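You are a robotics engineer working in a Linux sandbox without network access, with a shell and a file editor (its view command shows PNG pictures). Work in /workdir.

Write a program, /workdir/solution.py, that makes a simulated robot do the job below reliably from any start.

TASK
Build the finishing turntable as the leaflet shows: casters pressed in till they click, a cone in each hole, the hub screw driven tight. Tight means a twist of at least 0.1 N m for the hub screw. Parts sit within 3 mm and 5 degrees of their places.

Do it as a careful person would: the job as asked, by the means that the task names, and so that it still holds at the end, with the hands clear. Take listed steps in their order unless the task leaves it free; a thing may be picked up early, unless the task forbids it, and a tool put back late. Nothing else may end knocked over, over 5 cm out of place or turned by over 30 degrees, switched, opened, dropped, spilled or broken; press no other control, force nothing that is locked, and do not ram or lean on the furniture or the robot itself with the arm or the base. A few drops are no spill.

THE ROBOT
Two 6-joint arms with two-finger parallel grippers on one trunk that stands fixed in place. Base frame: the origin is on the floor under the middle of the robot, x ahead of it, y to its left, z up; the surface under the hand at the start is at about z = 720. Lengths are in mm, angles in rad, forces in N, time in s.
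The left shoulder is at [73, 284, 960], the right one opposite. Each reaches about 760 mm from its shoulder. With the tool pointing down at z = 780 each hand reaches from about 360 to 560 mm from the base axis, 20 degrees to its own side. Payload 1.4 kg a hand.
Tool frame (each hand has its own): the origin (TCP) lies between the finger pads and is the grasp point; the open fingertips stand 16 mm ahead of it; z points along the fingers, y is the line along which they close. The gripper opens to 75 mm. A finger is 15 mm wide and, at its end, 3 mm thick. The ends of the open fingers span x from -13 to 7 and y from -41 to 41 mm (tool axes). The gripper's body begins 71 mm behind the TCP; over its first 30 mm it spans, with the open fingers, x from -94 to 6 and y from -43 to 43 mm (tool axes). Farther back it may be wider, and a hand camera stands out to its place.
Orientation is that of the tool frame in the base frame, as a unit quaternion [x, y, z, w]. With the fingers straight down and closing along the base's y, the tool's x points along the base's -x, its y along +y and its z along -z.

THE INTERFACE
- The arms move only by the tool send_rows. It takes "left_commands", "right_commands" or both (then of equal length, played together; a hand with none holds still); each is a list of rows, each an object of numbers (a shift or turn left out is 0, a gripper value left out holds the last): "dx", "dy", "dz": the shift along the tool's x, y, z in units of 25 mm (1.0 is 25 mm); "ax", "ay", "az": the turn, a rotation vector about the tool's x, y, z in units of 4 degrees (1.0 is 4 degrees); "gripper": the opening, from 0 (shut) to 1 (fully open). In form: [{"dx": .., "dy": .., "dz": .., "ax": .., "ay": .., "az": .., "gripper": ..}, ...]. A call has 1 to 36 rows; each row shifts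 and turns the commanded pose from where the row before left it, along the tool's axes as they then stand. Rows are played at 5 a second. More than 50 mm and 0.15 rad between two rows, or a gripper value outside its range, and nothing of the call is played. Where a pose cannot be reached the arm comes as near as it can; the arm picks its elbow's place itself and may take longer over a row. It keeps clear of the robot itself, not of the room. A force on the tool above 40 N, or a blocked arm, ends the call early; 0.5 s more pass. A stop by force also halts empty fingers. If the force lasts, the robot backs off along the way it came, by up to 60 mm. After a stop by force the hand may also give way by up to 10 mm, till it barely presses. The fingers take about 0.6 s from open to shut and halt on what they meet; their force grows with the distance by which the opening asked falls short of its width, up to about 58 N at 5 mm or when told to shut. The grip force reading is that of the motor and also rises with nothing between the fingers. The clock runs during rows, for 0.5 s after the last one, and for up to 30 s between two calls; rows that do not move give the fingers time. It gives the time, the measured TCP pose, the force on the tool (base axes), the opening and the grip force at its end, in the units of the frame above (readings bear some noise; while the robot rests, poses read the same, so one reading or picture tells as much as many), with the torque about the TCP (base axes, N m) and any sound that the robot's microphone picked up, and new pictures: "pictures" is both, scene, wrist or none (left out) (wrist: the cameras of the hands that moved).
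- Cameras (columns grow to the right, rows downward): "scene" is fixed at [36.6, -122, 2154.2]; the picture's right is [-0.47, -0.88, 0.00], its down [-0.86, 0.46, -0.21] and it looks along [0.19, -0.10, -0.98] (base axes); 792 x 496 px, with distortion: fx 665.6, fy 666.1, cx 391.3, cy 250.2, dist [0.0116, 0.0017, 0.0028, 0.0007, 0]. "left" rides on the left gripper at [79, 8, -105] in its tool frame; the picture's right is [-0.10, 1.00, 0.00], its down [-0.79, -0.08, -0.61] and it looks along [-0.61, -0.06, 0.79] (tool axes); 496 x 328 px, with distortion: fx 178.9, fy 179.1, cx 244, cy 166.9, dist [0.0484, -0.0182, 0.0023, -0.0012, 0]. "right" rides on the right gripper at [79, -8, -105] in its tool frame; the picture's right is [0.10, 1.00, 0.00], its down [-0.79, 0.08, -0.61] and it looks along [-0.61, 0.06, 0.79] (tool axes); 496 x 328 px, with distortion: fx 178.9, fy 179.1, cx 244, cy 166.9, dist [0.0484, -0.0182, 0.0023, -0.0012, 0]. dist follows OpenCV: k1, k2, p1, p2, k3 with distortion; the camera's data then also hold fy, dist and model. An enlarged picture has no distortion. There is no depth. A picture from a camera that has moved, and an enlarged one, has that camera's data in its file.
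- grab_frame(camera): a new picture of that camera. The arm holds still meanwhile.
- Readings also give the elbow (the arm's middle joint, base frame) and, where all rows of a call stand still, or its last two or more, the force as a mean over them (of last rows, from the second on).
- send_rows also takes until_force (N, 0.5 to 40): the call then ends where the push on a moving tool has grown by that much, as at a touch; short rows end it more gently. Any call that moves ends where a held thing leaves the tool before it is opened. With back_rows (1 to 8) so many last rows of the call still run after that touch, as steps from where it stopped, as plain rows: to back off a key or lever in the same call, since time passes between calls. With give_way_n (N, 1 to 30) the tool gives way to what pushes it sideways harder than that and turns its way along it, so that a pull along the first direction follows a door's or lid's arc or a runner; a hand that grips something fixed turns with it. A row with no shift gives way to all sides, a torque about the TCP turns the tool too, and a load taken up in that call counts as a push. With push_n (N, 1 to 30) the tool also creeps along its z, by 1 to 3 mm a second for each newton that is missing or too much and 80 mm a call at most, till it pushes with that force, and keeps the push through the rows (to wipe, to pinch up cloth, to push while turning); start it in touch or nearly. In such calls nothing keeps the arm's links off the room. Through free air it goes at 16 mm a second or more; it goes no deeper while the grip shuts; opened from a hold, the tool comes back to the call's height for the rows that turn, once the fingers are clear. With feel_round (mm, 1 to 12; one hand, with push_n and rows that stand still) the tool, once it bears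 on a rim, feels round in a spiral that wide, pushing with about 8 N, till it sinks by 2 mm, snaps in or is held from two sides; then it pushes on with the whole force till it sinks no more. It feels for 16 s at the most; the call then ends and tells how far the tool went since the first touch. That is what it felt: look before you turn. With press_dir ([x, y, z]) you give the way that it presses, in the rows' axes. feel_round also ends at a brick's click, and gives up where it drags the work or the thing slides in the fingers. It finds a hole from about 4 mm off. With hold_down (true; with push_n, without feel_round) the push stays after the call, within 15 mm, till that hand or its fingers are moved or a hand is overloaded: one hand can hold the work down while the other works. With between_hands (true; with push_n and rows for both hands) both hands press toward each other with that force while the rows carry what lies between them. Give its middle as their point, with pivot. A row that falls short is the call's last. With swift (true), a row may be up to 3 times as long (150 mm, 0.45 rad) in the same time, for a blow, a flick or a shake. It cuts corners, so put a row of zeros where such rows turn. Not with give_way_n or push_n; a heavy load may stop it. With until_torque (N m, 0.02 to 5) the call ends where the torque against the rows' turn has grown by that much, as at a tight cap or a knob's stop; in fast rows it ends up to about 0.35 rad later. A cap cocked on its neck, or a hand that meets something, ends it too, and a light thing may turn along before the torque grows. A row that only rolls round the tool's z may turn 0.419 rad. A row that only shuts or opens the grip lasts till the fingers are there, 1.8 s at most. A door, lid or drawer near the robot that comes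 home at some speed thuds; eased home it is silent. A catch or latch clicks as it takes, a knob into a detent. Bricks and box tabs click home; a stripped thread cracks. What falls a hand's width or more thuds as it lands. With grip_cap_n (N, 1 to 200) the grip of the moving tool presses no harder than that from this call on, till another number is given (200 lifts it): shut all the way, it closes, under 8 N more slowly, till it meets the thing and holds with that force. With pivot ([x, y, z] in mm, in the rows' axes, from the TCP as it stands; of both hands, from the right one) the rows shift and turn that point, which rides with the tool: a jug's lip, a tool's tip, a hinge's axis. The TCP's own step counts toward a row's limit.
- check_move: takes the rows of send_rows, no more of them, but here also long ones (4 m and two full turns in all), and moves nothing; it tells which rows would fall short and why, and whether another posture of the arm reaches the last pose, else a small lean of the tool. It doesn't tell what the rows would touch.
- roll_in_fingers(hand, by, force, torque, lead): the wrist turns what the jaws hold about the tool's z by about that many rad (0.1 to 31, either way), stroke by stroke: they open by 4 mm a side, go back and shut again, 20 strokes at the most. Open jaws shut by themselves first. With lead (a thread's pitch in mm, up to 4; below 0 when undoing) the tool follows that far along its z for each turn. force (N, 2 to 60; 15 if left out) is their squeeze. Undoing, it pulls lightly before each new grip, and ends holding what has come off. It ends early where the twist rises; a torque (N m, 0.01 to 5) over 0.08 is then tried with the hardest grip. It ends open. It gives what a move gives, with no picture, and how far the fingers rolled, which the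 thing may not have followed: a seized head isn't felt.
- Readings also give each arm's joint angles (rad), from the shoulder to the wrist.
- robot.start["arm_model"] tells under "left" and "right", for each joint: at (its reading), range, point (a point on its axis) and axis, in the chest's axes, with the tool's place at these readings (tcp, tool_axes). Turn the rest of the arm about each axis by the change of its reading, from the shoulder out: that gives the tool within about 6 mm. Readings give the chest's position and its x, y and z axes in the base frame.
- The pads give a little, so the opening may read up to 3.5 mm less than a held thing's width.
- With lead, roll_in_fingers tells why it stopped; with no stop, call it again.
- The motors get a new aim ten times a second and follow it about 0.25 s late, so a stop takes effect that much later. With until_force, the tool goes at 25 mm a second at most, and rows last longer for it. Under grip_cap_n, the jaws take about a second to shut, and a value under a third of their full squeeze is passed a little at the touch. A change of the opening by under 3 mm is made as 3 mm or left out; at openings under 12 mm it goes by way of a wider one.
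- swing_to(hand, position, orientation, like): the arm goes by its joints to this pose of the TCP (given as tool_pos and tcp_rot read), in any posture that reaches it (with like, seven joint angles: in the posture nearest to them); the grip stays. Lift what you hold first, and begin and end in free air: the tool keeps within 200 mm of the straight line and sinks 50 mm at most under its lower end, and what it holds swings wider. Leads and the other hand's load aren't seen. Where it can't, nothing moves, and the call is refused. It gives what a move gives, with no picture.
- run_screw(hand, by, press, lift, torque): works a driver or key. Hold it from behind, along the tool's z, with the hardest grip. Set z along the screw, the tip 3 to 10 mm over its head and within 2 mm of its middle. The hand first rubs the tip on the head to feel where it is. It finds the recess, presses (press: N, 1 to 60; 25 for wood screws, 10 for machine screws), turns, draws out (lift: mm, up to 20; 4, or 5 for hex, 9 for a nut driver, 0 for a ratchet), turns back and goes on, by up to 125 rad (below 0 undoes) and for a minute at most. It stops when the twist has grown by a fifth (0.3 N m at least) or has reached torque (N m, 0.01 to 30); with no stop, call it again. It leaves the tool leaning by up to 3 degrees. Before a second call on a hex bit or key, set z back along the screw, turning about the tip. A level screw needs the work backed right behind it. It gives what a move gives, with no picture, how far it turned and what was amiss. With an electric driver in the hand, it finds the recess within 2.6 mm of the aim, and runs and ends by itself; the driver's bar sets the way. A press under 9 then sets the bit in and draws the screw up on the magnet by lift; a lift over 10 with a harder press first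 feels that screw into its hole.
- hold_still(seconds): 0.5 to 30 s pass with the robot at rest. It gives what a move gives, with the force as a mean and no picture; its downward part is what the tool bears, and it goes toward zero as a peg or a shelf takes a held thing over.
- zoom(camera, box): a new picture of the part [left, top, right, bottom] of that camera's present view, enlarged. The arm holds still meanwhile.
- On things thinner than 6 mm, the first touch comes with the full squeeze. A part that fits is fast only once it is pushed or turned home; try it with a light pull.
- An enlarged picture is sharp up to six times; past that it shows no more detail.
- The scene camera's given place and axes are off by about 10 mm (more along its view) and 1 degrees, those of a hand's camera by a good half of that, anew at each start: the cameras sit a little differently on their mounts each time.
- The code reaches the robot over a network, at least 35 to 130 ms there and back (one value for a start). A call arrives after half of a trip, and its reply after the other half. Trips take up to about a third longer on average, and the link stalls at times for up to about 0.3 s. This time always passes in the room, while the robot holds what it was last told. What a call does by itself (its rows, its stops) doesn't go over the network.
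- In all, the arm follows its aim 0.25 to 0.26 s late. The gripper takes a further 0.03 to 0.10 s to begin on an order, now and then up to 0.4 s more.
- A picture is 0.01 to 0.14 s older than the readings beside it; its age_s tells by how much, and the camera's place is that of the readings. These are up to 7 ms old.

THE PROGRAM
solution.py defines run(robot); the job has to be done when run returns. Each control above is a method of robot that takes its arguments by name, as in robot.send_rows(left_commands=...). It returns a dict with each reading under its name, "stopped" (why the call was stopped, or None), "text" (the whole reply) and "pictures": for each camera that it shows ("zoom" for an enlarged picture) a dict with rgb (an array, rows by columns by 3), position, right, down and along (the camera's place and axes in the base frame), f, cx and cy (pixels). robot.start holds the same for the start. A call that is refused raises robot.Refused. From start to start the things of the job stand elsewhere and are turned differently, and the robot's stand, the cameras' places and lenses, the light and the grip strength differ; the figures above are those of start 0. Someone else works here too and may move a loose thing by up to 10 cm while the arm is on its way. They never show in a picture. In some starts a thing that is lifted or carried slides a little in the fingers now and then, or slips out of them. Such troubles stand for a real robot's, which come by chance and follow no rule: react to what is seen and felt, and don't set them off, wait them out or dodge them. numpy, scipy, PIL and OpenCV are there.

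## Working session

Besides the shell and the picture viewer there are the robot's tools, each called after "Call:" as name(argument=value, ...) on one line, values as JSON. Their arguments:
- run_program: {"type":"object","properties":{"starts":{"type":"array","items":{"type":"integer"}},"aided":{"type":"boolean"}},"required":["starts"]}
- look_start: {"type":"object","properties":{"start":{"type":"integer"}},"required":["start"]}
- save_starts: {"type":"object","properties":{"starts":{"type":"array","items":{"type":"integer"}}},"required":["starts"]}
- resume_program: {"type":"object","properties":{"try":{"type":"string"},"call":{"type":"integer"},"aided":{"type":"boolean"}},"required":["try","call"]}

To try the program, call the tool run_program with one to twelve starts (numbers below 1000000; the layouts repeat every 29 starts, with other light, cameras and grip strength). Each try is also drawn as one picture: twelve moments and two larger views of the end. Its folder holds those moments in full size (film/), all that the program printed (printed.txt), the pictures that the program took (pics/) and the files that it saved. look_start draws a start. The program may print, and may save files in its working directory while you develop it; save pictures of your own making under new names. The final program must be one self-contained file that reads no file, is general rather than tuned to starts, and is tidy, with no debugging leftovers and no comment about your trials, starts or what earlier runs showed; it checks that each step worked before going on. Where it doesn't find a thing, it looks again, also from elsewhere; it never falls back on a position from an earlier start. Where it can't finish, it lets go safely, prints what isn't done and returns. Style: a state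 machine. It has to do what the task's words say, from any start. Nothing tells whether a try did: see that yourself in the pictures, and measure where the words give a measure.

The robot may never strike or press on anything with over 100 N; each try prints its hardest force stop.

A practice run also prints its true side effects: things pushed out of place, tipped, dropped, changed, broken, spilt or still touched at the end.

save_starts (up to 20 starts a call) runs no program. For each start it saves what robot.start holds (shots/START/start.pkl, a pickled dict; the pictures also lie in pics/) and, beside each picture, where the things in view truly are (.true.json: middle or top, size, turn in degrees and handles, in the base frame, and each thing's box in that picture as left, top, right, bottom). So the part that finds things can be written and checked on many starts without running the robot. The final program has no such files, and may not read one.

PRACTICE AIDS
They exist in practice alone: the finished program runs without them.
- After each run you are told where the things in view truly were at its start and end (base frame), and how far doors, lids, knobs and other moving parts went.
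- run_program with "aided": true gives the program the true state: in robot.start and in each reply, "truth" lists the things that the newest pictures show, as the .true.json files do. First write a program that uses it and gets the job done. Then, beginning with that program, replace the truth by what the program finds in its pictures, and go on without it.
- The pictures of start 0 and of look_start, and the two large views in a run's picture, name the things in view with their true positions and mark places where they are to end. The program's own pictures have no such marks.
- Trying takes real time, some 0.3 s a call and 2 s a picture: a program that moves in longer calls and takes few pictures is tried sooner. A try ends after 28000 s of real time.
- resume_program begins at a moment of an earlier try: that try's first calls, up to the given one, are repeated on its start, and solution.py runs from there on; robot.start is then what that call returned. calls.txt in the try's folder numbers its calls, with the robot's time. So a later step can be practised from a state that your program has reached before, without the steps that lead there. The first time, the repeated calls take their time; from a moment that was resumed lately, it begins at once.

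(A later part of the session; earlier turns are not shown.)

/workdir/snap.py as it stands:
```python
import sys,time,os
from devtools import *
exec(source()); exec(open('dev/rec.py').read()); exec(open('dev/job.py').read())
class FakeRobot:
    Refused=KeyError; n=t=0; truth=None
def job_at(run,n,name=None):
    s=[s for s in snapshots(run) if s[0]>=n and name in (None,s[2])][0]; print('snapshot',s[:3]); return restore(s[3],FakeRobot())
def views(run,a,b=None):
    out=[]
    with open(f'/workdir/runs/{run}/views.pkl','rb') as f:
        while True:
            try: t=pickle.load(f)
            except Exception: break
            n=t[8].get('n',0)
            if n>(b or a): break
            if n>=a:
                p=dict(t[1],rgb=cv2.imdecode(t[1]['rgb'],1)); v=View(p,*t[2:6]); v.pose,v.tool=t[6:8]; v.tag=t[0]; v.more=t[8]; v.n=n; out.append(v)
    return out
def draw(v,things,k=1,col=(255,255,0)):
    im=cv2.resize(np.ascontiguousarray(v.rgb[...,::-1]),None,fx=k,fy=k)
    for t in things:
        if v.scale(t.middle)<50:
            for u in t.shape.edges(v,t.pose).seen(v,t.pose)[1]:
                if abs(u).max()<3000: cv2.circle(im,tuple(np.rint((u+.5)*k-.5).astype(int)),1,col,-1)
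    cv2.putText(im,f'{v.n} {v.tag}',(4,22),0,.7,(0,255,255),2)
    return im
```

```bash
cd /workdir && cat src/g_arm.py src/k_hand.py
```

```text
# ---------------------------------------------------------------- moving an arm

class Trouble(Exception):
    """A step didn't work out; the text says what was seen or felt."""


class NoWay(Trouble):
    """A move wasn't begun, as there is no way for it."""


def read_pose(reply, hand):
    T = placed(np.eye(4), reply[f"{hand}_tool_pos"])
    T[:3, :3] = Rotation.from_quat(reply[f"{hand}_tcp_rot"]).as_matrix()
    return T


def row_between(A, B):
    """The row that takes the commanded pose from A to B."""
    step = step_between(np.eye(4), inverse(A) @ B)
    return dict(zip(("ax", "ay", "az", "dx", "dy", "dz"), np.r_[np.degrees(step[:3]) / 4, step[3:] / 25].tolist()))


def eased(span):
    """Fractions of a move that starts and ends gently; span is its length in full-speed rows."""
    count = int(np.ceil(max(1.5 * span, 2.2 * np.sqrt(span), 1)))
    return (1 - np.cos(np.pi * np.arange(1, count + 1) / count)) / 2


def straight(A, B, pace=40.0):
    """Poses, one to a row, on the straight way from A to B."""
    step = step_between(A, B)
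    return np.array([nudged(A, part * step) for part in eased(max(length(step[3:]) / pace, length(step[:3]) / 0.12))])


class Arm:
    """One arm. Friction leaves each joint short of its order by a lag, and a force on the tool bends
    the soft joints; the orders make up for both."""

    LEAST_LAG = np.array([0.008, 0.0055, 0.008, 0.011, 0.013, 0.0125])
    LAG_BY_TORQUE = np.array([0, 0.0018, 0.0012, 0.0045, 0.010, 0])
    DROOP = np.array([0, 0.00055, 0.0002, 0, 0, 0])
    STIFFNESS = np.array([100.0, 100.0, 115.0, 13.0, 13.0, 13.0])
    FULL_OPENING = 75.0
    LIFT, STEERING = 1, [1, 3, 4]

    def __init__(self, robot, hand, calibration):
        self.robot, self.hand, self.side, self.calibration = robot, hand, SIDES[hand], calibration
        self.lens = robot.start["pictures"][hand]
        self.held, self.sounds = None, []
        self.read(robot.start)
        self.order, self.anchored = self.q, False

    def read(self, reply):
        self.reply = reply
        self.q = np.delete(reply[f"{self.hand}_joint angles"], 2)
        self.opening, self.twist = reply[f"{self.hand}_grip_width"], reply[f"{self.hand}_ft_torque"][2]
        self.sounds += [reply["heard"]] if reply.get("heard") else []

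    def jacobian(self, q, point):
        """How a point (tool axes) turns and shifts with each joint, one joint to a row."""
        points, axes, tool = joint_frames(self.side, q)
        return np.concatenate([axes, np.cross(axes, carry(tool, np.array([point], float)) - points)], -1)

    def torques(self, q, force, point):
        """Joint torques (N m) that exert a force (base axes) at a point (tool axes)."""
        return 1e-3 * self.jacobian(q, point)[..., 3:] @ force

    def bearing(self, q):
        """Joint torques that bear the held thing."""
        return self.torques(q, [0, 0, self.held.shape.weight], self.held.middle) if self.held else np.zeros(6)

    def strain(self, q):
        """How far the orders must lie from the joints to hold them still, and by how much friction makes them lag."""
        weight, bearing = gravity_torques(*joint_frames(self.side, q)), self.bearing(q)
        return bearing / self.STIFFNESS - self.DROOP * weight, self.LEAST_LAG + self.LAG_BY_TORQUE * abs(weight - bearing)

    def sag(self, q):
        return -self.calibration.values[self.hand][6:12] * self.bearing(q)

    def play(self, q):
        return np.tanh((self.order - q - self.strain(q)[0]) / 0.004)

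    def tool(self, q, play=0.0):
        return self.calibration.tool(self.hand, q + self.sag(q), play)

    @property
    def pose(self):
        return self.tool(self.q, self.play(self.q))

    def joints(self, T):
        q = self.calibration.joints(self.hand, T)
        return q - self.sag(q)

    def swing(self, q):
        T = forward(self.side, q)
        self.read(self.robot.swing_to(hand=self.hand, position=place(T).tolist(), like=np.insert(q, 2, 0).tolist(),
                                      orientation=Rotation.from_matrix(T[:3, :3]).as_quat().tolist()))
        self.order, self.anchored = q, True

    def reorder(self, order):
        """Give a nearby order outright. Rows only shift the last command, which strays from the orders
        after a stop and when the arm is nearly straight."""
        try:
            self.swing(np.clip(order, JOINT_LOW, JOINT_HIGH))
        except self.robot.Refused:
            self.anchored = True
            self.send([order] * 2)

    def anchor(self):
        if not self.anchored:
            self.reorder(self.order)

    def rows(self, orders):
        rows, last = [], self.order
        for order in orders:
            step = step_between(forward(self.side, last), forward(self.side, order))
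            count = int(max(length(step[3:]) / 47, length(step[:3]) / 0.143)) + 1
            poses = forward(self.side, np.linspace(last, order, count + 1))
            rows += [row_between(A, B) for A, B in zip(poses, poses[1:])]
            last = order
        return rows

    def send(self, orders, opening=None):
        """Play joint orders, one to a row."""
        orders = np.clip(orders, JOINT_LOW, JOINT_HIGH)
        rows = self.rows(orders)
        if opening is not None:
            rows[0]["gripper"] = float(np.clip(opening / self.FULL_OPENING, 0, 1))
        for first in range(0, len(rows), 36):
            self.read(self.robot.send_rows(**{f"{self.hand}_commands": rows[first:first + 36]}))
            reasons = [value for key, value in self.reply.items() if value and (key == "stopped" or "out of reach" in key)]
            if reasons:
                self.order, self.anchored = self.q + self.strain(self.q)[0], False
                raise Trouble(f"the {self.hand} arm was stopped: {reasons[0]}")
        self.order = orders[-1]

    def orders_along(self, path):
        """Orders that take the joints truly along a path of joint angles."""
        slack, first = self.calibration.slack(self.hand), self.strain(self.q)[0]
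        held, order, orders = self.q - slack * self.play(self.q), self.order - first, []
        for q, strain, lag in zip(path, *self.strain(np.array(path))):
            moving, sense = abs(q - held) > 0.0006, np.sign(q - held)
            if not orders:
                orders.append(np.where(moving, held + 0.8 * (lag + slack) * sense, order) + first)
            order, held = np.where(moving, q + (lag + slack) * sense, order), np.where(moving, q, held)
            orders.append(order + strain)
        return orders

    def follow(self, path, opening=None, still=2):
        self.anchor()
        orders = self.orders_along(path)
        self.send(orders + orders[-1:] * still, opening)

    def move(self, T, pace=40.0, opening=None, still=2):
        poses = straight(self.pose, T, pace)
        path = self.joints(poses).clip(JOINT_LOW, JOINT_HIGH)
        if length(place(self.tool(path)) - place(poses)).max() > 5:
            raise NoWay(f"the {self.hand} arm doesn't reach far enough")
        self.follow(path, opening, still)

    def rest(self, rows=1, opening=None):
        self.anchor()
        self.send([self.order] * rows, opening)

    def relax(self):
        """Take the strain out of the joints where they stand."""
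        self.reorder(self.q + self.strain(self.q)[0])

    def creep(self, step, rows=1, share=1.0):
        """Move some joints by a small step, allowing for a share of their lag, or for as much as they are
        already taut. The other joints are eased, so that friction holds them."""
        self.anchor()
        strain, lag = self.strain(self.q)
        gap, sense = self.order - self.q - strain, np.sign(step)
        taut = sense * (gap * sense).clip(share * lag, 2.2 * lag) + self.calibration.slack(self.hand) * (sense - self.play(self.q))
        start = self.q + strain + np.where(sense == 0, gap.clip(-0.5 * lag, 0.5 * lag), taut)
        self.send(start + np.outer(np.r_[np.linspace(0, 1, rows + 1)[rows < 2:], 1, 1], step))

    def steer(self, target, point, tolerances, rounds=5):
        """Bring a point of the tool to a target by the shoulder's lift and two joints of the wrist,
        till the share of each is within its tolerance (mm)."""
        for _ in range(rounds):
            J, step = self.jacobian(self.q, point)[self.STEERING, 3:], np.zeros(6)
            needed = np.linalg.solve(J @ J.T + 100 * np.eye(3), J @ (target - place(self.pose @ shift(*point))))
            step[self.STEERING] = np.where(abs(needed) * length(J) > tolerances, needed.clip(-0.04, 0.04), 0)
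            if not step.any():
                break
            self.creep(step, share=0.7)

    def sinking(self, point):
        """The way that a point of the tool goes for each mm that the shoulder alone sinks it, and the shoulder's turn for that."""
        way = self.jacobian(self.q, point)[self.LIFT, 3:]
        return way / -way[2], 1 / -way[2]

    def sink(self, point, depth, beyond=0.0, rows=4):
        """Lower a point of the tool by the shoulder alone, which keeps truly to its arc, and turn it that much (rad) beyond."""
        self.creep(np.eye(6)[self.LIFT] * (self.sinking(point)[1] * depth + beyond), rows)

    def press(self, force, point, seconds=1.0):
        """Push with a force (base axes) at a point of the tool that already bears on something."""
        strain = self.torques(self.q, np.array(force, float), point) / self.STIFFNESS
        self.send(self.order + np.outer(np.r_[eased(5 * seconds / 1.5), 1], strain))

    def look(self, target, radius):
        """An enlarged picture of the surroundings of a point."""
        camera = self.pose @ inverse(self.calibration.tool_in_camera(self.hand))
        local = carry(inverse(camera), np.array([target], float))[0]
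        size = np.array(self.lens["rgb"].shape[1::-1])
        half = np.clip(self.lens["f"] * radius / local[2], size[1] / 12, size[1] / 2) * size / size[1]
        middle = np.clip(local[:2] / local[2] * self.lens["f"] + [self.lens["cx"], self.lens["cy"]], half, size - half)
        return self.picture(np.r_[middle - half, middle + half])

    def picture(self, box):
        picture = self.robot.zoom(camera=self.hand, box=[float(edge) for edge in box])["pictures"]["zoom"]
        shown = picture_pose(picture) @ inverse(self.calibration.nominal[self.hand])
        q = self.q if length(place(shown) - place(forward(self.side, self.q))) < 1.5 else joints_for(self.side, shown)
        view = View(picture, self.hand, q + self.sag(q), self.play(q), self.opening)
        self.calibration.locate(view)
        return view
# ---------------------------------------------------------------- taking and placing parts

def heading_of(T):
    return np.degrees(np.arctan2(T[..., 1, 2], T[..., 0, 2]))


def spun(poses, angles):
    return (poses[..., None, :, :] @ turn(2, np.radians(angles))).reshape(-1, 4, 4)


def ways_round(pose):
    """Poses that look the same as a turned part's pose, and whose y is about level."""
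    level = leaning(place(pose), heading_of(pose), tilt_of(pose))
    if not 12 < tilt_of(pose) < 168:
        return spun(level, np.arange(0, 360, 15))
    return spun(level, np.add.outer([0, 180], [-24, -12, 0, 12, 24]).ravel())


class Takings:
    """Ways to take a part: their costs, the part's poses in the fingers, the tool's poses, and the openings."""

    def __init__(self, costs, grasps, poses, openings):
        self.costs, self.grasps, self.poses, self.openings = costs, grasps, poses, openings

    def __getitem__(self, keep):
        return Takings(self.costs[keep], self.grasps[keep], self.poses[keep], self.openings[keep])

    def thinned(self):
        """The two best for each lean of the part in the fingers."""
        alike = self.grasps[:, :3, 2] @ self.grasps[:, :3, 2].T > 0.999
        return self[(alike & (self.costs < self.costs[:, None])).sum(1) < 2]


class Transfer:
    """A way for an arm to move a part: how it is taken, the tool's pose at which it is set down,
    the seat that it goes into (None on the table), and the cost of it all."""

    def __init__(self, arm, cost, taking, setting, seat):
        self.arm, self.cost, self.setting, self.seat = arm, cost, setting, seat
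        self.grasp, self.taking, self.opening = taking.grasps, taking.poses, taking.openings


class Hand(Pilot):
    """An arm that takes parts and sets them in."""

    PADS = np.array([[-1, 11, 0], [-1, 12.8, 1], [-3.5, 13, 2], [1.8, 13, 2]])
    FINGERTIPS = np.array([-1.0, 0.0, FINGERS.TIP])
    SIGHT_LINE = np.array([0, 0, 14]) + np.linspace(0.2, 0.8, 7)[:, None] * [79, 0, -119]
    RELEASE, HOPELESS, HOVER, DROP = 9.0, 45.0, 6.0, 2.0

    def grasps(self, shape, pads=4, step=5, twists=(0,)):
        """A part's possible poses in the fingers, and their costs by twist and by the place on the pads (x, z, cost).
        From its top, it is taken at its first height only."""
        ways = grid(range(pads), shape.grips, np.arange(-180, 180, step), twists)
        pad, height, lean, twist = ways[(ways[:, 1] == shape.grips[0]) | (abs(ways[:, 2]) > 45)].T
        x, z, cost = self.PADS[pad.astype(int)].T
        poses = shift(x, 0, z) @ inverse(hand_pose(np.zeros(3), 0, lean)) @ turn(0, np.radians(twist)) @ shift(z=-height)
        return poses, cost + abs(twist) / 6

    def ease(self, T, opening, skip=(), lift=30.0, short=0.0):
        """The cost of working at tool poses, or so much short of them: infinite out of reach, and high close to anything."""
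        T = raised(T, short)
        cost = np.full(len(T), np.inf)
        likely = np.nonzero((T[:, 2, 2] < -0.45) & (abs(T[:, 2, 1]) < 0.5))[0]
        likely = likely[joint_room(joints_for(self.side, T[likely])) > -0.08]
        for some in np.array_split(likely, len(likely) // 800 + 1):
            q, fine = self.reaches(T[some], 0.05)
            lifted, fine_too = self.reaches(raised(T[some], lift), 0.03)
            fine &= fine_too
            if fine.any():
                q, lifted, some = q[fine], lifted[fine], some[fine]
                gaps = self.gaps(q, opening, skip)
                blind = self.scene.distance(carry(T[some], self.SIGHT_LINE), [*skip, *self.scene.arms.values()]).min(1) < 3
                slant = np.degrees(np.arccos(np.minimum(-T[some, 2, 2], 1)))
                cost[some] = (0.004 * (np.maximum(6 - gaps, 0) ** 2).sum(1) + 12 * np.maximum(0.8 - gaps.min(1), 0)
                              + (slant / 25) ** 2 * np.where(T[some, 2, 0] < 0, 1.3, 1) + 25 * T[some, 2, 1] ** 2
                              + np.maximum(self.awkwardness(q), self.awkwardness(lifted)) + 8 * blind)
        return cost

    def ease_table(self, poses, grasps, opening, skip, lift=30.0, short=0.0, seated=False):
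        """The tool's poses and their costs for each grasp (rows) and each of a part's poses (columns).
        A seat is hard to see and to find with a hand that lies flat."""
        T = poses @ inverse(grasps)[:, None]
        costs = self.ease(T.reshape(-1, 4, 4), opening, skip, lift, short).reshape(T.shape[:2])
        return T, costs + seated * (np.maximum(142 - tilt_of(T), 0) / 6) ** 2

    def takings(self, part, desperate):
        """The best way to take a part by each grasp that this hand can use. Desperate ways pass closer to other
        things, and may meet the part twisted, so that it turns as the fingers shut."""
        twists = np.arange(-44, 45, 11) if desperate else [0]
        grasps, pad_cost = self.grasps(part.shape, twists=twists)
        poses, openings = ways_round(part.pose), part.shape.width + np.array([14.0, 7.0]) + 0.4 * max(twists)
        if part.shape is SLEEVE:
            poses = np.r_[poses, ways_round(part.pose @ shift(z=SLEEVE.height) @ turn(1, np.pi))]
        (T, wide), (_, narrow) = (self.ease_table(poses, grasps, opening, [part]) for opening in openings)
        costs = np.c_[wide, narrow + 2]
        which, column = np.divmod(costs.argmin(1), len(poses))
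        takings = Takings(pad_cost + costs.min(1), grasps, T[np.arange(len(T)), column], openings[which])
        return takings[takings.costs < self.HOPELESS * (2.2 if desperate else 1)]

    def widest(self, T, part, least):
        """The widest opening worth having to go round a part at a tool pose."""
        openings = np.maximum(part.shape.width + np.array([22, 14, 0]), least)
        gaps = np.array([self.gaps(self.joints(T[None]), opening, [part]).min() for opening in openings])
        return openings[np.argmax(gaps > min(gaps[-1] - 0.3, 4))]

    def holding(self):
        """The present grasp as the only way to take the held part."""
        return Takings(np.zeros(1), self.held.pose[None], self.pose[None], np.array([self.opening]))

    def transfers(self, part, takings, goals, further=0.0, seat=None):
        """The best way, if there is one, to bring a part to one of the goal poses, each with a further cost."""
        lift = seat.entry + 22 if seat else 30.0
        T, costs = self.ease_table(goals, takings.grasps, part.shape.width + self.RELEASE, [part], lift, self.DROP, bool(seat))
        totals = np.where(costs < self.HOPELESS, costs + takings.costs[:, None] + further, np.inf)
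        if not np.isfinite(totals).any():
            return []
        row, column = np.unravel_index(totals.argmin(), totals.shape)
        return [Transfer(self, totals[row, column], takings[row], T[row, column], seat)]

    def rise(self, height, pace=40.0):
        self.follow(next(self.escapes(self.q, height, pace)))

    def hover(self, T, least, most, opening=None):
        """Travel to above a tool pose, as high within these bounds as the arm gets there."""
        q, fine = self.reaches(raised(T, np.linspace(least, most, 6)), 0.0)
        if not fine.any():
            raise NoWay(f"the {self.hand} arm doesn't reach far enough")
        self.travel(q[fine][-1], opening)

    def pinched(self, pose):
        """The point on the axis of a part (pose in the tool's axes) that lies between the pads."""
        return place(pose) + pose[:3, 2] * (pose[:3, 2] @ ([0, 0, 11] - place(pose)))

    def grip(self, part):
        """Shut the fingers on a part, which squares itself between them, and take up its weight."""
        self.rest(3, 0)
        pose, width = inverse(self.pose) @ part.pose, part.shape.width
        span = np.ptp(part.shape.hulls(pose)[0][:, 1]) if isinstance(part.shape, Solid) else width
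        if not width - 4.5 < self.opening < max(width + 1.5, span - 2):
            raise Trouble(f"the fingers shut to {self.opening} mm on the {part.shape.name}")
        middle = self.pinched(pose)
        squared = nudged(np.eye(4), np.r_[np.cross(pose[:3, 2], unit(pose[:3, 2] * [1, 0, 1])), 0, 0, 0])
        self.held = Thing(part.shape, shift(*middle * [1, 0, 1]) @ squared @ shift(*-middle) @ pose)
        self.scene.remove(part)
        self.reorder(self.order + self.bearing(self.q) / self.STIFFNESS)

    def lift(self, height, pace=25.0):
        """Rise by a short way first, and let go of a held thing that doesn't come along."""
        start = self.pose[2, 3]
        self.rise(30, pace)
        if self.held and self.pose[2, 3] < start + 12:
            raise Trouble(f"what the hand took for the {self.let_go().shape.name} doesn't come up")
        if height > 40:
            self.rise(height - 30)

    def has_lost(self):
        return bool(self.held) and self.opening < self.held.shape.width - 4.5

    def inspect(self):
        """Measure where the held part sits, as it may have slid or turned between the pads; gives the share
        of its edges that the picture bears out."""
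        held = self.held
        if self.has_lost():
            raise Trouble(f"the {held.shape.name} has left the fingers")
        view = Arm.look(self, carry(self.pose, held.middle[None])[0], 0.65 * held.shape.extent + 14)
        pad, axis = self.pinched(held.pose), held.pose[:3, 2]
        prior = spread_matrix((1, 2, 10), 1e3, view.tool[:3, :3] @ np.c_[np.cross([0, 1, 0], axis), [0, 1, 0], axis]) \
            + spread_matrix(1e3, (1.5, 0.7, 1.0), view.tool[:3, :3])
        fit = fit_pose(held.shape, view.tool @ held.pose, [view], prior, (2.5, 1.5, 1.0, 0.6))
        if fit.support < (0.45 if held.shape is SCREW else 0.6):
            x, z, lean = grid(pad[0] + np.arange(-6, 6.1), np.arange(min(pad[2], 12) - 4, FINGERS.TIP + 1), np.arange(-16, 17, 4)).T
            poses = view.tool @ shift(x, 0, z) @ turn(1, np.radians(lean)) @ shift(*-pad * [1, 0, 1]) @ held.pose
            start = poses[edge_score(held.shape.edges(view, fit.pose), poses, view, 0.8).argmax()]
            slid = fit_pose(held.shape, start, [view], prior, (1.5, 1.0, 0.6))
            fit = slid if slid.support > fit.support + 0.1 else fit
        if fit.support > 0.4:
            held.pose = inverse(view.tool) @ fit.pose
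        return fit.support

    @property
    def foot(self):
        return place(self.pose @ self.held.pose)

    def upright_at(self, goal):
        """The tool pose, turned as little as can be, at which the held part has the goal's place and axis."""
        part = self.pose @ self.held.pose
        return placed(nudged(part, np.r_[np.cross(part[:3, 2], goal[:3, 2]), 0, 0, 0]), place(goal)) @ inverse(self.held.pose)

    def approach(self, goal):
        """Come to about where the shoulder alone will sink the held thing, upright, to the goal, unless it is there."""
        point = place(self.held.pose)
        way = self.sinking(point)[0]
        T = shift(*-self.HOVER * way) @ self.upright_at(goal)
        step = step_between(self.pose @ shift(*point), T @ shift(*point))
        if length(step[:3]) > 0.05 or abs(step[5]) > 6 or length(step[3:] + way * step[5]) > 5:
            self.move(T, 12)

    def aim(self, goal, tolerance=0.45):
        """Hover just where the shoulder alone will sink the held thing's foot to the goal."""
        point = place(self.held.pose)
        self.approach(goal)
        self.steer(place(goal) - self.HOVER * self.sinking(point)[0], point, (4.0, tolerance, tolerance))

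    def sink_to(self, height, beyond=0.0, rows=4):
        self.sink(place(self.held.pose), self.foot[2] - height, beyond, rows)

    def peck(self, rim):
        """Lower the held part onto a hole's rim at that height, and press it straight down if it has begun
        to enter; gives how deep it has sunk."""
        self.sink_to(rim, 0.022, 6)
        if 1.2 < rim - self.foot[2] < 5:
            self.relax()
            self.press([0, 0, -8], place(self.held.pose), 0.8)
        return rim - self.foot[2]

    def touch_at(self, height):
        """Correct the held part's depth in front of the camera, given the height at which its foot stands."""
        sight = unit(self.foot - place(self.pose @ inverse(self.calibration.tool_in_camera(self.hand))))
        change = np.clip((height - self.foot[2]) * sight[2] / (sight[2] ** 2 + 0.1), -5, 5) * sight
        self.held.pose = inverse(self.pose) @ shift(*change) @ self.pose @ self.held.pose

    def lower_into(self, goal, slack):
        """Lower the held part, whose foot has found its hole, bit by bit till it is within some slack of the goal's
        depth, and ease it to all sides where it sticks; gives how high above that depth it has come to rest."""
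        sides = list(np.r_[np.zeros((1, 3)), ring(1.5, 0, 3)])
        while sides and self.foot[2] > goal[2, 3] + slack:
            start = self.foot
            stage = min(start[2] - goal[2, 3] + 3, 16)
            self.move(self.upright_at(placed(goal, start + sides[0] - [0, 0, stage])), 6)
            if self.foot[2] > max(start[2] - stage / 2, goal[2, 3] + slack):
                self.relax()
                sides.pop(0)
        return self.foot[2] - goal[2, 3]

    def let_go(self, room=RELEASE):
        """Hand the held thing's weight over and open by some room without stirring it; gives the thing as it was left."""
        thing, self.held = Thing(self.held.shape, self.pose @ self.held.pose), None
        self.relax()
        self.rest(3, max(thing.shape.width, self.opening) + room)
        return thing
```

```bash
cd /workdir && cat src/i_parts.py src/m_plan.py
```

```text
# ---------------------------------------------------------------- finding the small parts

class Evidence:
    """What one view says for and against a part at each pixel (in per cent), given the fixtures."""

    ODD = DARK + 1

    def __init__(self, view, scene):
        self.view = view
        plates = [thing for thing in scene.fixtures.values() if isinstance(thing.shape, Plate)]
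        maps = view.colours([thing.hulls()[:1] for thing in plates])
        patches = cv2.connectedComponents(np.uint8(maps[..., [YELLOW, PALE]].max(2) > 0.5))[1]
        share = np.bincount(patches.ravel(), maps[..., YELLOW].ravel()) / np.maximum(np.bincount(patches.ravel()), 1)
        beside = np.maximum(cv2.blur(maps[..., YELLOW], (int(view.focal / 15),) * 2), share[patches] * (patches > 0)) > 0.12
        maps[..., YELLOW] = np.maximum(maps[..., YELLOW], maps[..., PALE] * beside)
        self.floor = np.full(view.rgb.shape[:2], TABLE, np.int16)
        for z in np.r_[np.arange(TABLE + 3, 800, 3), np.arange(800, min(view.eye[2] - 20, scene.ground.max()), 10)]:
            self.floor[FINE.seen_from(view, scene.ground, z) >= z] = z
        plain = np.maximum(maps[..., BARE], maps[..., WOOD] * (1 - maps[..., STEEL]) * (1 - maps[..., YELLOW]))
        self.votes = np.dstack([200 * maps[..., :self.ODD] - 100, 30 - 40 * plain]).astype(np.int8)
        self.free = view.clear.copy()
        self.free[:2], self.free[-2:], self.free[:, :2], self.free[:, -2:] = 0, 0, 0, 0
        for thing in scene.fixtures.values():
            self.explain(thing.hulls()[1:] if thing in plates else thing.hulls(), 2.0)
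        for thing in scene.fitted:
            self.explain(thing.hulls())
        self.explain_greys(scene)

    def explain_greys(self, scene):
        """Grey that is too broad for a part, or lies deep in a crowded patch, is the leaflet, the wall or the floor."""
        points = self.view.at_height(np.dstack(np.indices(self.free.shape)[::-1]), TABLE)
        scale, grey = self.view.scale(points), self.votes[..., [STEEL, BLACK]].max(2) > -20
        core = cv2.distanceTransform(np.uint8(grey), cv2.DIST_L2, 5) > 24 * scale
        broad = cv2.distanceTransform(np.uint8(~core), cv2.DIST_L2, 5) < 25 * scale
        self.free[grey & (broad | (scene.crowding[COARSE.index(points)] > 12))] = 0

    def explain(self, hulls, margin=1.0):
        """Pixels within these outlines no longer speak for or against another part."""
        for hull in hulls:
            scale = self.view.scale(hull.mean(0))
            if scale < 50:
                self.free[cv2.dilate(self.view.paint(self.view.blank(), [hull]), disc(margin * scale)) > 0] = 0

    def sees(self, point, slack=0.0):
        uv = self.view.project(point)
        return bool(self.view.scale(point) < 50 and (uv > -slack).all() and (uv < self.view.size + slack).all())

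    def worth(self, point):
        """How well this view shows a point."""
        row, column = self.view.index(self.view.project(point))
        shown = self.sees(point, -15 * self.view.scale(point)) and self.view.clear[row, column] and self.floor[row, column] < point[2] + 5
        return self.view.scale(point) * unit(self.view.eye - point)[2] * (1.0 if shown else 0.3)

    def weigh(self, solid, poses):
        """The area (mm2) that speaks for each of many poses less that against it, and the area that tells."""
        view = self.view
        eyes = carry(inverse(poses), view.eye[None])[:, 0]
        back = unit(eyes - solid.middle)
        facing = back @ solid.normals.T
        local = carry(inverse(view.pose) @ poses, solid.points)
        uv = local[..., :2] * (view.focal / np.maximum(local[..., 2:], 1)) + view.centre
        row, column = view.index(uv)
        height = poses[:, 2, :3] @ solid.points.T + poses[:, 2, 3:]
        weight = np.maximum(facing, 0) * solid.areas_seen(eyes) * self.free[row, column] * (height > self.floor[row, column] - 2)
        votes = self.votes[row, column, solid.colours] / 100
        if solid.metal:
            mirrored = 2 * facing * (poses[:, 2, :3] @ solid.normals.T) - (poses[:, 2, :3] * back).sum(1)[:, None]
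            dim, odd = (mirrored < 0.2) & (solid.colours != DARK), self.votes[row, column, self.ODD] / 100
            votes = np.where(dim, np.maximum(odd, 0.5 * votes) / 0.4, np.maximum(votes, 2 * odd - 0.9))
            weight = weight * np.where(dim, 0.4, 1)
        return (weight * votes).sum(-1), weight.sum(-1)

    def seeds(self, colour):
        """Points on the ground under unexplained patches of a colour."""
        patches = ((self.votes[..., colour] > -20) & (self.free > 0)).astype(np.uint8)
        count, labels, stats, _ = cv2.connectedComponentsWithStats(cv2.morphologyEx(patches, cv2.MORPH_CLOSE, disc(1)))
        for label in (label for label in range(1, count) if stats[label, cv2.CC_STAT_AREA] >= 6):
            points = self.view.at_height(np.argwhere(labels == label)[:, ::-1], self.floor[labels == label][:, None] + 12)
            area = len(points) / self.view.scale(points.mean(0)) ** 2
            if 20 < area < 3500:
                cells = np.unique(np.rint((points - points.mean(0))[:, :2] / 30), axis=0, return_inverse=True)[1].ravel()
                for cell in np.nonzero(np.bincount(cells) > len(points) * min(150 / area, 0.3))[0]:
                    yield points[cells == cell].mean(0)

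    def halo(self, thing):
        """The share of a part's surroundings that has the part's colour too."""
        scale = self.view.scale(thing.middle)
        inside = self.view.paint(self.view.blank(), thing.hulls())
        around = (cv2.dilate(inside, disc(6 * scale)) > cv2.dilate(inside, disc(2.5 * scale))) & (self.free > 0)
        return (self.votes[..., thing.shape.colour][around] > 0).sum(), around.sum()


class Guess(Thing):
    """A part's likeliest pose near a point. Its gain is the area that speaks for it, edges included,
    and its agreement that area's share of the whole."""

    RESTING, PROPPED = spread_matrix((0.3, 0.3, 15), (3, 3, 1)), spread_matrix(12, 3)

    def __init__(self, solid, seed, eye, scene, evidence):
        evidence = sorted((e for e in evidence if e.sees(seed, 10)), key=lambda e: -e.worth(seed))
        self.shape, self.scene, self.evidence, self.gain, self.agreement = solid, scene, evidence[:4], 0.0, 0.0
        level = np.ptp(scene.ground_at(seed + np.r_[ring(solid.extent / 2, 0, 12), ring(0.8 * solid.extent, 0, 20)])) < 2
        tilts = sorted({*solid.rests, *solid.odd_rests, *(() if level else range(20, 180, 28))})
        turns = np.concatenate([grid([0] if tilt % 180 == 0 else range(0, 360, 30), [tilt]) for tilt in tilts])
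        holes = scene.holes()
        starts = [np.array([*hole, 0, 0]) for hole in holes[length(holes - seed[:2]) < 25]]
        starts += [self.centred(seed, eye, 0, 0, [[0, 0, solid.height]])]
        spots = np.array([self.centred(seed, eye, *turned, solid.bulk) for turned in turns] + starts)
        gains = self.rate(scene.dropped(solid, spots))[0]
        if gains.max() > -0.03 * solid.areas.sum():
            order = [k for k in np.argsort(-gains) if (gains[spots[:, 3] == spots[k, 3]] > gains[k]).sum() < 3]
            chosen = {*order[:6], *np.nonzero(spots[:, 3] % 180 == 0)[0]}
            _, fit, self.edge_gain = max((self.polish(spots[k], level) for k in chosen), key=lambda trial: trial[0])
            self.pose = fit.pose
            self.review()

    def centred(self, seed, eye, heading, tilt, mark):
        """The spot at which a part so turned has a mark (in its own axes) on the line from the eye to the seed."""
        pose = self.scene.dropped(self.shape, np.array([[*seed[:2], heading, tilt]]))[0]
        mark, middle = carry(pose, np.r_[mark, self.shape.middle])
        return np.r_[(seed + (eye - seed) * (mark - seed)[2] / (eye - seed)[2] + middle - mark)[:2], heading, tilt]

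    def rate(self, poses):
        gain, area, total = np.zeros(len(poses)), np.zeros(len(poses)), 1e-9
        for evidence in self.evidence:
            weight = min(evidence.view.scale(place(poses[0])), 3.0)
            more, seen = evidence.weigh(self.shape, poses)
            gain, area, total = gain + weight * more, area + weight * seen, total + weight
        resting = abs(tilt_of(poses)[:, None] - self.shape.rests).min(1) < 2
        return (gain - np.where(resting, 0, 0.06) * area) / total, area / total

    def polish(self, spot, level):
        """Improve a spot by colour and then by edges; gives the gain, the fit and the edges' part of the gain."""
        moves = np.r_[np.zeros((1, 4)), np.diag([1, 1, 4, 0 if level else 3]), np.diag([-1, -1, -4, 0 if level else -3])]
        for size in (4, 4, 4, 2, 2, 2, 1, 1, 1):
            gains = self.rate(self.scene.dropped(self.shape, spot + size * moves))[0]
            spot = spot + size * moves[gains.argmax()]
        prior = self.RESTING if spot[3] in self.shape.rests + self.shape.odd_rests else self.PROPPED
        fit = fit_pose(self.shape, self.scene.dropped(self.shape, spot[None])[0], [e.view for e in self.evidence[:2]], prior,
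                       (2.5, 1.5, 1.0))
        edge_gain = 5 * fit.count * (fit.support - 0.35)
        return self.rate(fit.pose[None])[0][0] + edge_gain, fit, edge_gain

    def review(self):
        (gain,), (area,) = self.rate(self.pose[None])
        alike, around = np.sum([evidence.halo(self) for evidence in self.evidence] + [(0, 1)], 0)
        self.gain = gain + min(self.edge_gain, max(gain, 0)) - area * 1.5 * max(alike / around - 0.1, 0)
        self.agreement = self.gain / (area + 0.015 * self.shape.areas.sum())


def relocate(scene, part, view, span=9.0):
    """Fit a part anew in a view that may show it some millimetres off. Gives its pose, or None if
    neither colour nor edges bear it out; a part that is mostly hidden keeps its pose."""
    evidence, solid = Evidence(view, scene), part.shape
    across = np.linspace(-span, span, 15)
    offsets = grid(across, across, [0]) @ view.pose[:3, :3].T
    poses = shift(*offsets.T) @ part.pose
    gain, area = evidence.weigh(solid, poses)
    whole = solid.areas.sum() / 4
    merit = gain / whole + edge_score(solid.edges(view, part.pose), poses, view, 1.0) - 0.1 * (length(offsets) / span) ** 2
    fit = fit_pose(solid, poses[merit.argmax()], [view], spread_matrix((1, 1, 8), (3, 3, 1.5)), (1.8, 1.2, 0.8, 0.6), part.pose)
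    if np.median(area) < 0.25 * whole:
        return fit.pose if fit.support * fit.in_sight > 0.45 else part.pose
    (gain,), (area,) = evidence.weigh(solid, fit.pose[None])
    borne_out = fit.support > 0.42 or gain > -0.2 * area and fit.support > 0.55 * min(area / whole, 0.6)
    return fit.pose if borne_out or area < 0.3 * whole else None


def find_parts(scene, evidence, wanted, near, radius, least):
    """The parts that best explain the views with at least that agreement, at most so many of each kind as wanted."""
    guesses, found, crowding = [], [], scene.crowding
    for colour in {solid.colour for solid in wanted}:
        seeds = []
        for seed, eye in ((seed, e.view.eye) for e in evidence for seed in e.seeds(colour)):
            if length((seed - near)[:2]) < radius and crowding[COARSE.index(seed)] < 20 \
                    and all(length((seed - other)[:2]) > 9 for other, its_eye in seeds if len(evidence) > 2 or (eye == its_eye).all()):
                seeds.append((seed, eye))
                guesses += [Guess(solid, seed, eye, scene, evidence) for solid in wanted if solid.colour == colour]
    guesses = [guess for guess in guesses if guess.agreement > least and crowding[COARSE.index(guess.middle)] < 9]
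    while True:
        guesses = [guess for guess in guesses
                   if guess.agreement > least and wanted[guess.shape] > sum(part.shape is guess.shape for part in found)]
        if not guesses:
            return found
        best = max(guesses, key=lambda guess: guess.gain * guess.agreement)
        found.append(best)
        for one in best.evidence:
            one.explain(best.hulls())
        guesses = [guess for guess in guesses if best.distance(guess.middle[None])[0] > 3]
        for guess in guesses:
            if length(guess.middle - best.middle) < 80:
                guess.review()
# ---------------------------------------------------------------- planning

EASY, WORTH_A_DETOUR, SETTING_DOWN, DEAD_END = 7.0, 16.0, 6.0, 200.0
Push = namedtuple("Push", "cost arm pose")


def cheapest(options):
    return min(options, key=lambda option: option.cost, default=None)


def plan_move(cell, part, takings, seats, impatience):
    """The best next move for a part, given some arms' ways to take it: into one of the seats, the far
    ones first, or onto the table as a step toward them, which costs so much more. None if there is no such move."""
    takings = {arm: ways for arm, ways in takings.items() if len(ways.costs)}
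    if not takings:
        return None
    origin = shoulder(min(takings, key=lambda arm: takings[arm].costs.min()).side)
    least, moves = min(ways.costs.min() for ways in takings.values()), []
    for rank, seat in enumerate(sorted(seats, key=lambda seat: -length(seat.middle - origin))):
        for arm, ways in takings.items():
            moves += arm.transfers(part, ways, ways_round(seat.pose), 0.5 * rank, seat)
        if moves and cheapest(moves).cost < least + EASY:
            break
    if not moves or cheapest(moves).cost > least + WORTH_A_DETOUR + impatience:
        moves += detours(cell, part, takings, seats, impatience)
    return cheapest(moves)


def detours(cell, part, takings, seats, impatience=0.0):
    """Each arm's best way to set a part down on the table, with a view to the moves that must follow."""
    shape = part.shape
    spots = cell.scene.free_spots(part, (part.middle + seats[0].middle) / 2, 6)
    if not len(spots):
        return []
    spot, heading, tilt = grid(range(len(spots)), range(0, 360, 30), shape.stages).T
    rests = leaning(np.c_[spots[spot], np.zeros(len(spot))], heading, tilt) @ shift(z=-shape.middle[0, 2])
    rests[:, 2, 3] += TABLE - shape.hulls(rests)[0][..., 2].min(1)
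    rests, goals = spun(rests, [0, 180]), np.concatenate([ways_round(seat.pose)[::2] for seat in seats[::2]])
    tables = []
    for arm in cell.arms.values():
        grasps, pad_cost = arm.grasps(shape, 2, 10)
        there = arm.ease_table(rests, grasps, shape.width + 14, [part])[1].reshape(len(grasps), -1, 2).min(2)
        tables.append((there, pad_cost, arm.ease_table(goals, grasps, shape.width + arm.RELEASE, [part], seated=True)[1].min(1)))
    there, pad_cost, home = (np.concatenate(column) for column in zip(*tables))
    stop = SETTING_DOWN + 3.0 * (tilt == 0) * (shape in (CONE, CASTER))
    further = np.full(len(tilt), DEAD_END)
    for _ in range(3):
        onward = np.minimum(home, (there + further).min(1))
        further = np.minimum(stop + (there + (pad_cost + onward)[:, None]).min(0), DEAD_END)
    return [move for arm, ways in takings.items() for move in arm.transfers(part, ways.thinned(), rests, np.repeat(further, 2) + impatience)]


def plan_shedding(cell, arm):
    """A way to bring the held part down to the table anyhow, as near to one of its rests as the hand allows."""
    part = Thing(arm.held.shape, arm.pose @ arm.held.pose)
    spots = np.r_[cell.scene.free_spots(part, part.middle, 8), [part.middle[:2]]]
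    spot, yaw, pitch = grid(range(len(spots)), range(0, 360, 30), range(-40, 56, 4)).T
    T = hand_pose(np.c_[spots[spot], np.zeros(len(spot))], yaw, pitch)
    fingers, opening = FINGERS.spheres(arm.opening), part.shape.width + arm.RELEASE
    T[:, 2, 3] = TABLE + 1 - np.minimum(arm.held.shape.hulls(T @ arm.held.pose)[0][..., 2].min(1),
                                        (carry(T, fingers[:, :3])[..., 2] - fingers[:, 3]).min(1))
    costs = arm.ease(T, opening) + abs(tilt_of(T @ arm.held.pose)[:, None] - part.shape.stages).min(1)
    return Transfer(arm, costs.min(), arm.holding()[0], T[costs.argmin()], None)


def plan_push(arm, point):
    """The best pose for pressing down on a point with the shut fingertips."""
    yaw, pitch = grid(np.arange(0, 360, 15), np.arange(-10, 31, 5)).T
    T = hand_pose(point, yaw, pitch) @ shift(*-arm.FINGERTIPS)
    cost = arm.ease(raised(T, 6), 0) + (pitch / 8) ** 2 + 0.5 * length(joints_for(arm.side, T) - arm.q)
    return Push(cost.min(), arm, T[cost.argmin()])


def driver_cost(arm, T, opening, strain=0.0):
    """The cost of tool poses for working with the driver, which may be pressed down with a force (N)."""
    q, fine = arm.reaches(T, 0.02)
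    cost = np.full(len(T), np.inf)
    if fine.any():
        q = q[fine]
        pressed = q + arm.jacobian(q, [0, 0, 0])[..., 5] * -1e-3 * strain / arm.STIFFNESS
        gaps = np.minimum(arm.clearance(q, opening), arm.clearance(pressed, opening))
        cost[fine] = arm.awkwardness(q) + np.where(gaps > 2, 0.04 * np.maximum(15 - gaps, 0) ** 2, np.inf)
    return cost


def plan_driving(arm, takings, top):
    """The best way to stand the driver on the screw's top, given some ways to take it."""
    T = spun(placed(np.eye(4), top), np.arange(0, 360, 10)) @ inverse(takings.grasps)[:, None]
    flat = T.reshape(-1, 4, 4)
    costs = driver_cost(arm, flat, DRIVER.width, 20.0) + np.where(arm.reaches(raised(flat, 30), 0.0)[1], 0, np.inf)
    costs = costs.reshape(T.shape[:2]) + takings.costs[:, None]
    if not np.isfinite(costs).any():
        return []
    row, column = np.unravel_index(costs.argmin(), costs.shape)
    return [Transfer(arm, costs[row, column], takings[row], T[row, column], None)]


def driver_takings(arm, driver):
    """Ways to take the driver by its body from the side and to draw it out of its block."""
    height, pitch, heading = grid(DRIVER.grips, range(40, 76, 5), range(0, 360, 90)).T
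    grasps = inverse(shift(z=height) @ hand_pose(np.zeros(3), heading, pitch) @ shift(z=-2))
    T = driver.pose @ inverse(grasps)
    costs = driver_cost(arm, T, 60) + ((pitch - 55) / 15) ** 2 + 3 * (heading % 180 > 0)
    for other in (raised(T, DRIVER.DRAW), T @ shift(z=-DRIVER.APPROACH)):
        q, fine = arm.reaches(other, 0.0)
        costs += np.where(fine, 0.5 * arm.awkwardness(q), np.inf)
    return Takings(costs, grasps, T, np.full(len(T), arm.FULL_OPENING))[np.isfinite(costs)]
```

```bash
cd /workdir && cat runs/03[0-9]_start*/out.txt | grep -o "was stopped: .*" | sed -E 's/[0-9]+(\.[0-9]+)?/N/g' | cut -c1-170 | sort | uniq -c | sort -rn | head -20; cat t81.py; python t81.py 2>&1 | tail -30
```

```text
     15 was stopped: stopped in row N (right hand): the arm was blocked; the commanded pose is now the measured one
     11 was stopped: stopped in row N (left hand): the force on the tool passed its limit at N N (the readings are from after the stop); the commanded pose is now the measured on
      8 was stopped: stopped in row N (right hand): the held thing left the tool; the commanded pose is now the measured one
      8 was stopped: stopped in row N (right hand): the force on the tool passed its limit at N N (the readings are from after the stop); the commanded pose is now the measured o
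      8 was stopped: stopped in row N (left hand): the held thing left the tool; the commanded pose is now the measured one
      4 was stopped: stopped in row N (left hand): the arm was blocked; the commanded pose is now the measured one
      3 was stopped: row N (row N: the arm would meet the robot's body; short by N mm and N rad)
      1 was stopped: row N (row N: the arm would meet the other arm; short by N mm and N rad)
exec(open('snap.py').read())
import glob
from t35 import calls
TIP=Solid("tip", [(0, 0), (0.8, 0), (2.8, 8.5), (2.8, 24.5), (0,24.5)], STEEL, ())
ims=[]
for d in sorted(glob.glob('runs/03[35]_*')):
    run=d[5:]
    A=list(snapshots(run)); S=[s for s in A if s[2]=='RETURN_DRIVER']
    if not S: continue
    job=restore(S[0][3],FakeRobot()); a=job.arm; g=job.driver_grasp
    if g is None: continue
    end=[s[0] for s in A if s[0]>S[-1][0]]
    C={n:c for n,c in calls(run) if n>=S[0][0] and 'left_grip_width' in c[2]}
    def foot(n):
        n=max(k for k in C if k<=n)
        q=np.delete(C[n][2][a.hand+'_joint angles'],2); return a.tool(q)@g
    home=place(job.driver_home)
    # the last call before the fingers open
    op=[n for n,c in C.items() if c[2][a.hand+'_grip_width']>55]
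    first=[n for n,c in C.items() if len(c[1].get(a.hand+'_commands',[]))==7][0]
    print(run,'first',f1(place(foot(first))-home),'in at',f1(place(foot(op[0]-3))-home) if op else None, op[0]-S[0][0] if op else '')
    block=job.scene.fixtures[BLOCK]
    for view in [v for v in views(run,S[0][0],S[0][0]+40) if v.tag=='RETURN_DRIVER']:
        own=foot(view.n); mouth=job.driver_home
        top, pose = placed(mouth, [*place(mouth)[:2], TABLE + BLOCK.thickness]), placed(block.pose, [*place(mouth)[:2], TABLE])
        p0=view.eye.copy()
        pin(view, BLOCK, pose, [], 24); s=pin(view, Hole(BLOCK.hole_radius), top, [(BLOCK, pose)], 4)
        tip, support = find_bit([view], placed(own, [*place(own)[:2], top[2, 3]]), 16)
        ch=(view.at_height(view.project(place(tip)), top[2, 3]) - place(own))
        poses=tip@shift(z=np.arange(-8,8,.25)); e=TIP.edges(view,tip); e=e[e.points[:,2]<10]
        t2=poses[edge_score(e,poses,view,0.6).argmax()]
        ch2=(view.at_height(view.project(place(t2)), top[2, 3]) - place(own))
        sight=unit((place(top)-view.eye)*[1,1,0]); B=np.array([sight,np.cross([0,0,1],sight)])
        ref=B@(place(foot(op[0]-3))-home) if op else 0
        print('   ',view.n,'el %.0f d %.0f'%(np.degrees(np.arcsin(unit(view.eye-place(top))[2])),length(view.eye-place(top))),'pin %.2f bit %.2f'%(s,support),'err along,across',f1(-B@ch-ref),f1(-B@ch2-ref))
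033_start24 first (1.3 2.3 60.8) in at (-7.2 2.6 55.6) 22
    908 el 32 d 383 pin 0.59 bit 0.54 err along,across (1.8 1.5) (0.1 1.5)
033_start27 first (-3.8 0.3 51.2) in at (-3.8 0.3 51.2) 7
033_start28 first (-0.1 0.2 59.5) in at (-10.6 -3.4 52.8) 23
    977 el 23 d 293 pin 0.69 bit 0.70 err along,across (0.7 1.1) (-2.2 1.0)
033_start4 first (5.7 2.4 72.3) in at (-6.0 -2.5 52.0) 22
    934 el 22 d 381 pin 0.64 bit 0.66 err along,across (0.2 3.5) (4.5 3.6)
035_start29 first (-1.8 1.3 59.0) in at None 
    1237 el 22 d 514 pin 0.55 bit 0.67 err along,across (-4.7 -4.3) (-6.6 -4.3)
    1244 el 22 d 513 pin 0.70 bit 0.65 err along,across (2.1 -4.1) (-17.9 -3.9)
    1250 el 21 d 512 pin 0.60 bit 0.71 err along,across (-1.0 -6.4) (-2.9 -6.4)
035_start35 first (-4.9 2.1 51.2) in at (-4.9 2.1 51.2) 9
035_start39 first (-3.2 2.4 54.9) in at (-4.1 3.5 50.2) 59
    852 el 32 d 379 pin 0.53 bit 0.52 err along,across (12.2 -0.0) (10.7 -0.0)
    863 el 23 d 294 pin 0.78 bit 0.66 err along,across (2.5 -2.0) (3.1 -2.0)
    872 el 23 d 293 pin 0.74 bit 0.63 err along,across (2.6 -1.7) (2.6 -1.7)
035_start40 first (-1.1 -1.2 59.0) in at (-3.9 -0.2 54.1) 260
    1207 el 33 d 386 pin 0.62 bit 0.49 err along,across (5.2 -3.0) (5.6 -3.0)
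    1217 el 33 d 386 pin 0.45 bit 0.48 err along,across (6.8 -2.3) (18.2 -2.3)
    1226 el 33 d 386 pin 0.62 bit 0.52 err along,across (0.2 -0.7) (1.4 -0.7)
035_start42 first (-2.5 -2.3 55.2) in at (-5.5 -3.1 53.5) 45
    913 el 31 d 382 pin 0.68 bit 0.47 err along,across (9.4 0.8) (14.7 0.8)
    921 el 31 d 381 pin 0.58 bit 0.49 err along,across (0.6 1.2) (0.6 1.2)
    927 el 31 d 380 pin 0.59 bit 0.46 err along,across (8.6 1.1) (8.6 1.1)
035_start50 first (-4.2 1.9 53.4) in at (-4.2 1.9 53.4) 10
035_start51 first (4.8 1.8 60.5) in at (-7.1 -1.6 52.4) 20
    948 el 33 d 398 pin 0.57 bit 0.47 err along,across (1.5 1.5) (1.5 1.5)
035_start54 first (-2.4 2.7 59.6) in at (-7.8 3.7 53.4) 34
    1012 el 22 d 381 pin 0.64 bit 0.71 err along,across (4.9 0.3) (-0.2 0.3)
    1023 el 23 d 380 pin 0.58 bit 0.71 err along,across (5.0 0.7) (1.9 0.8)
```

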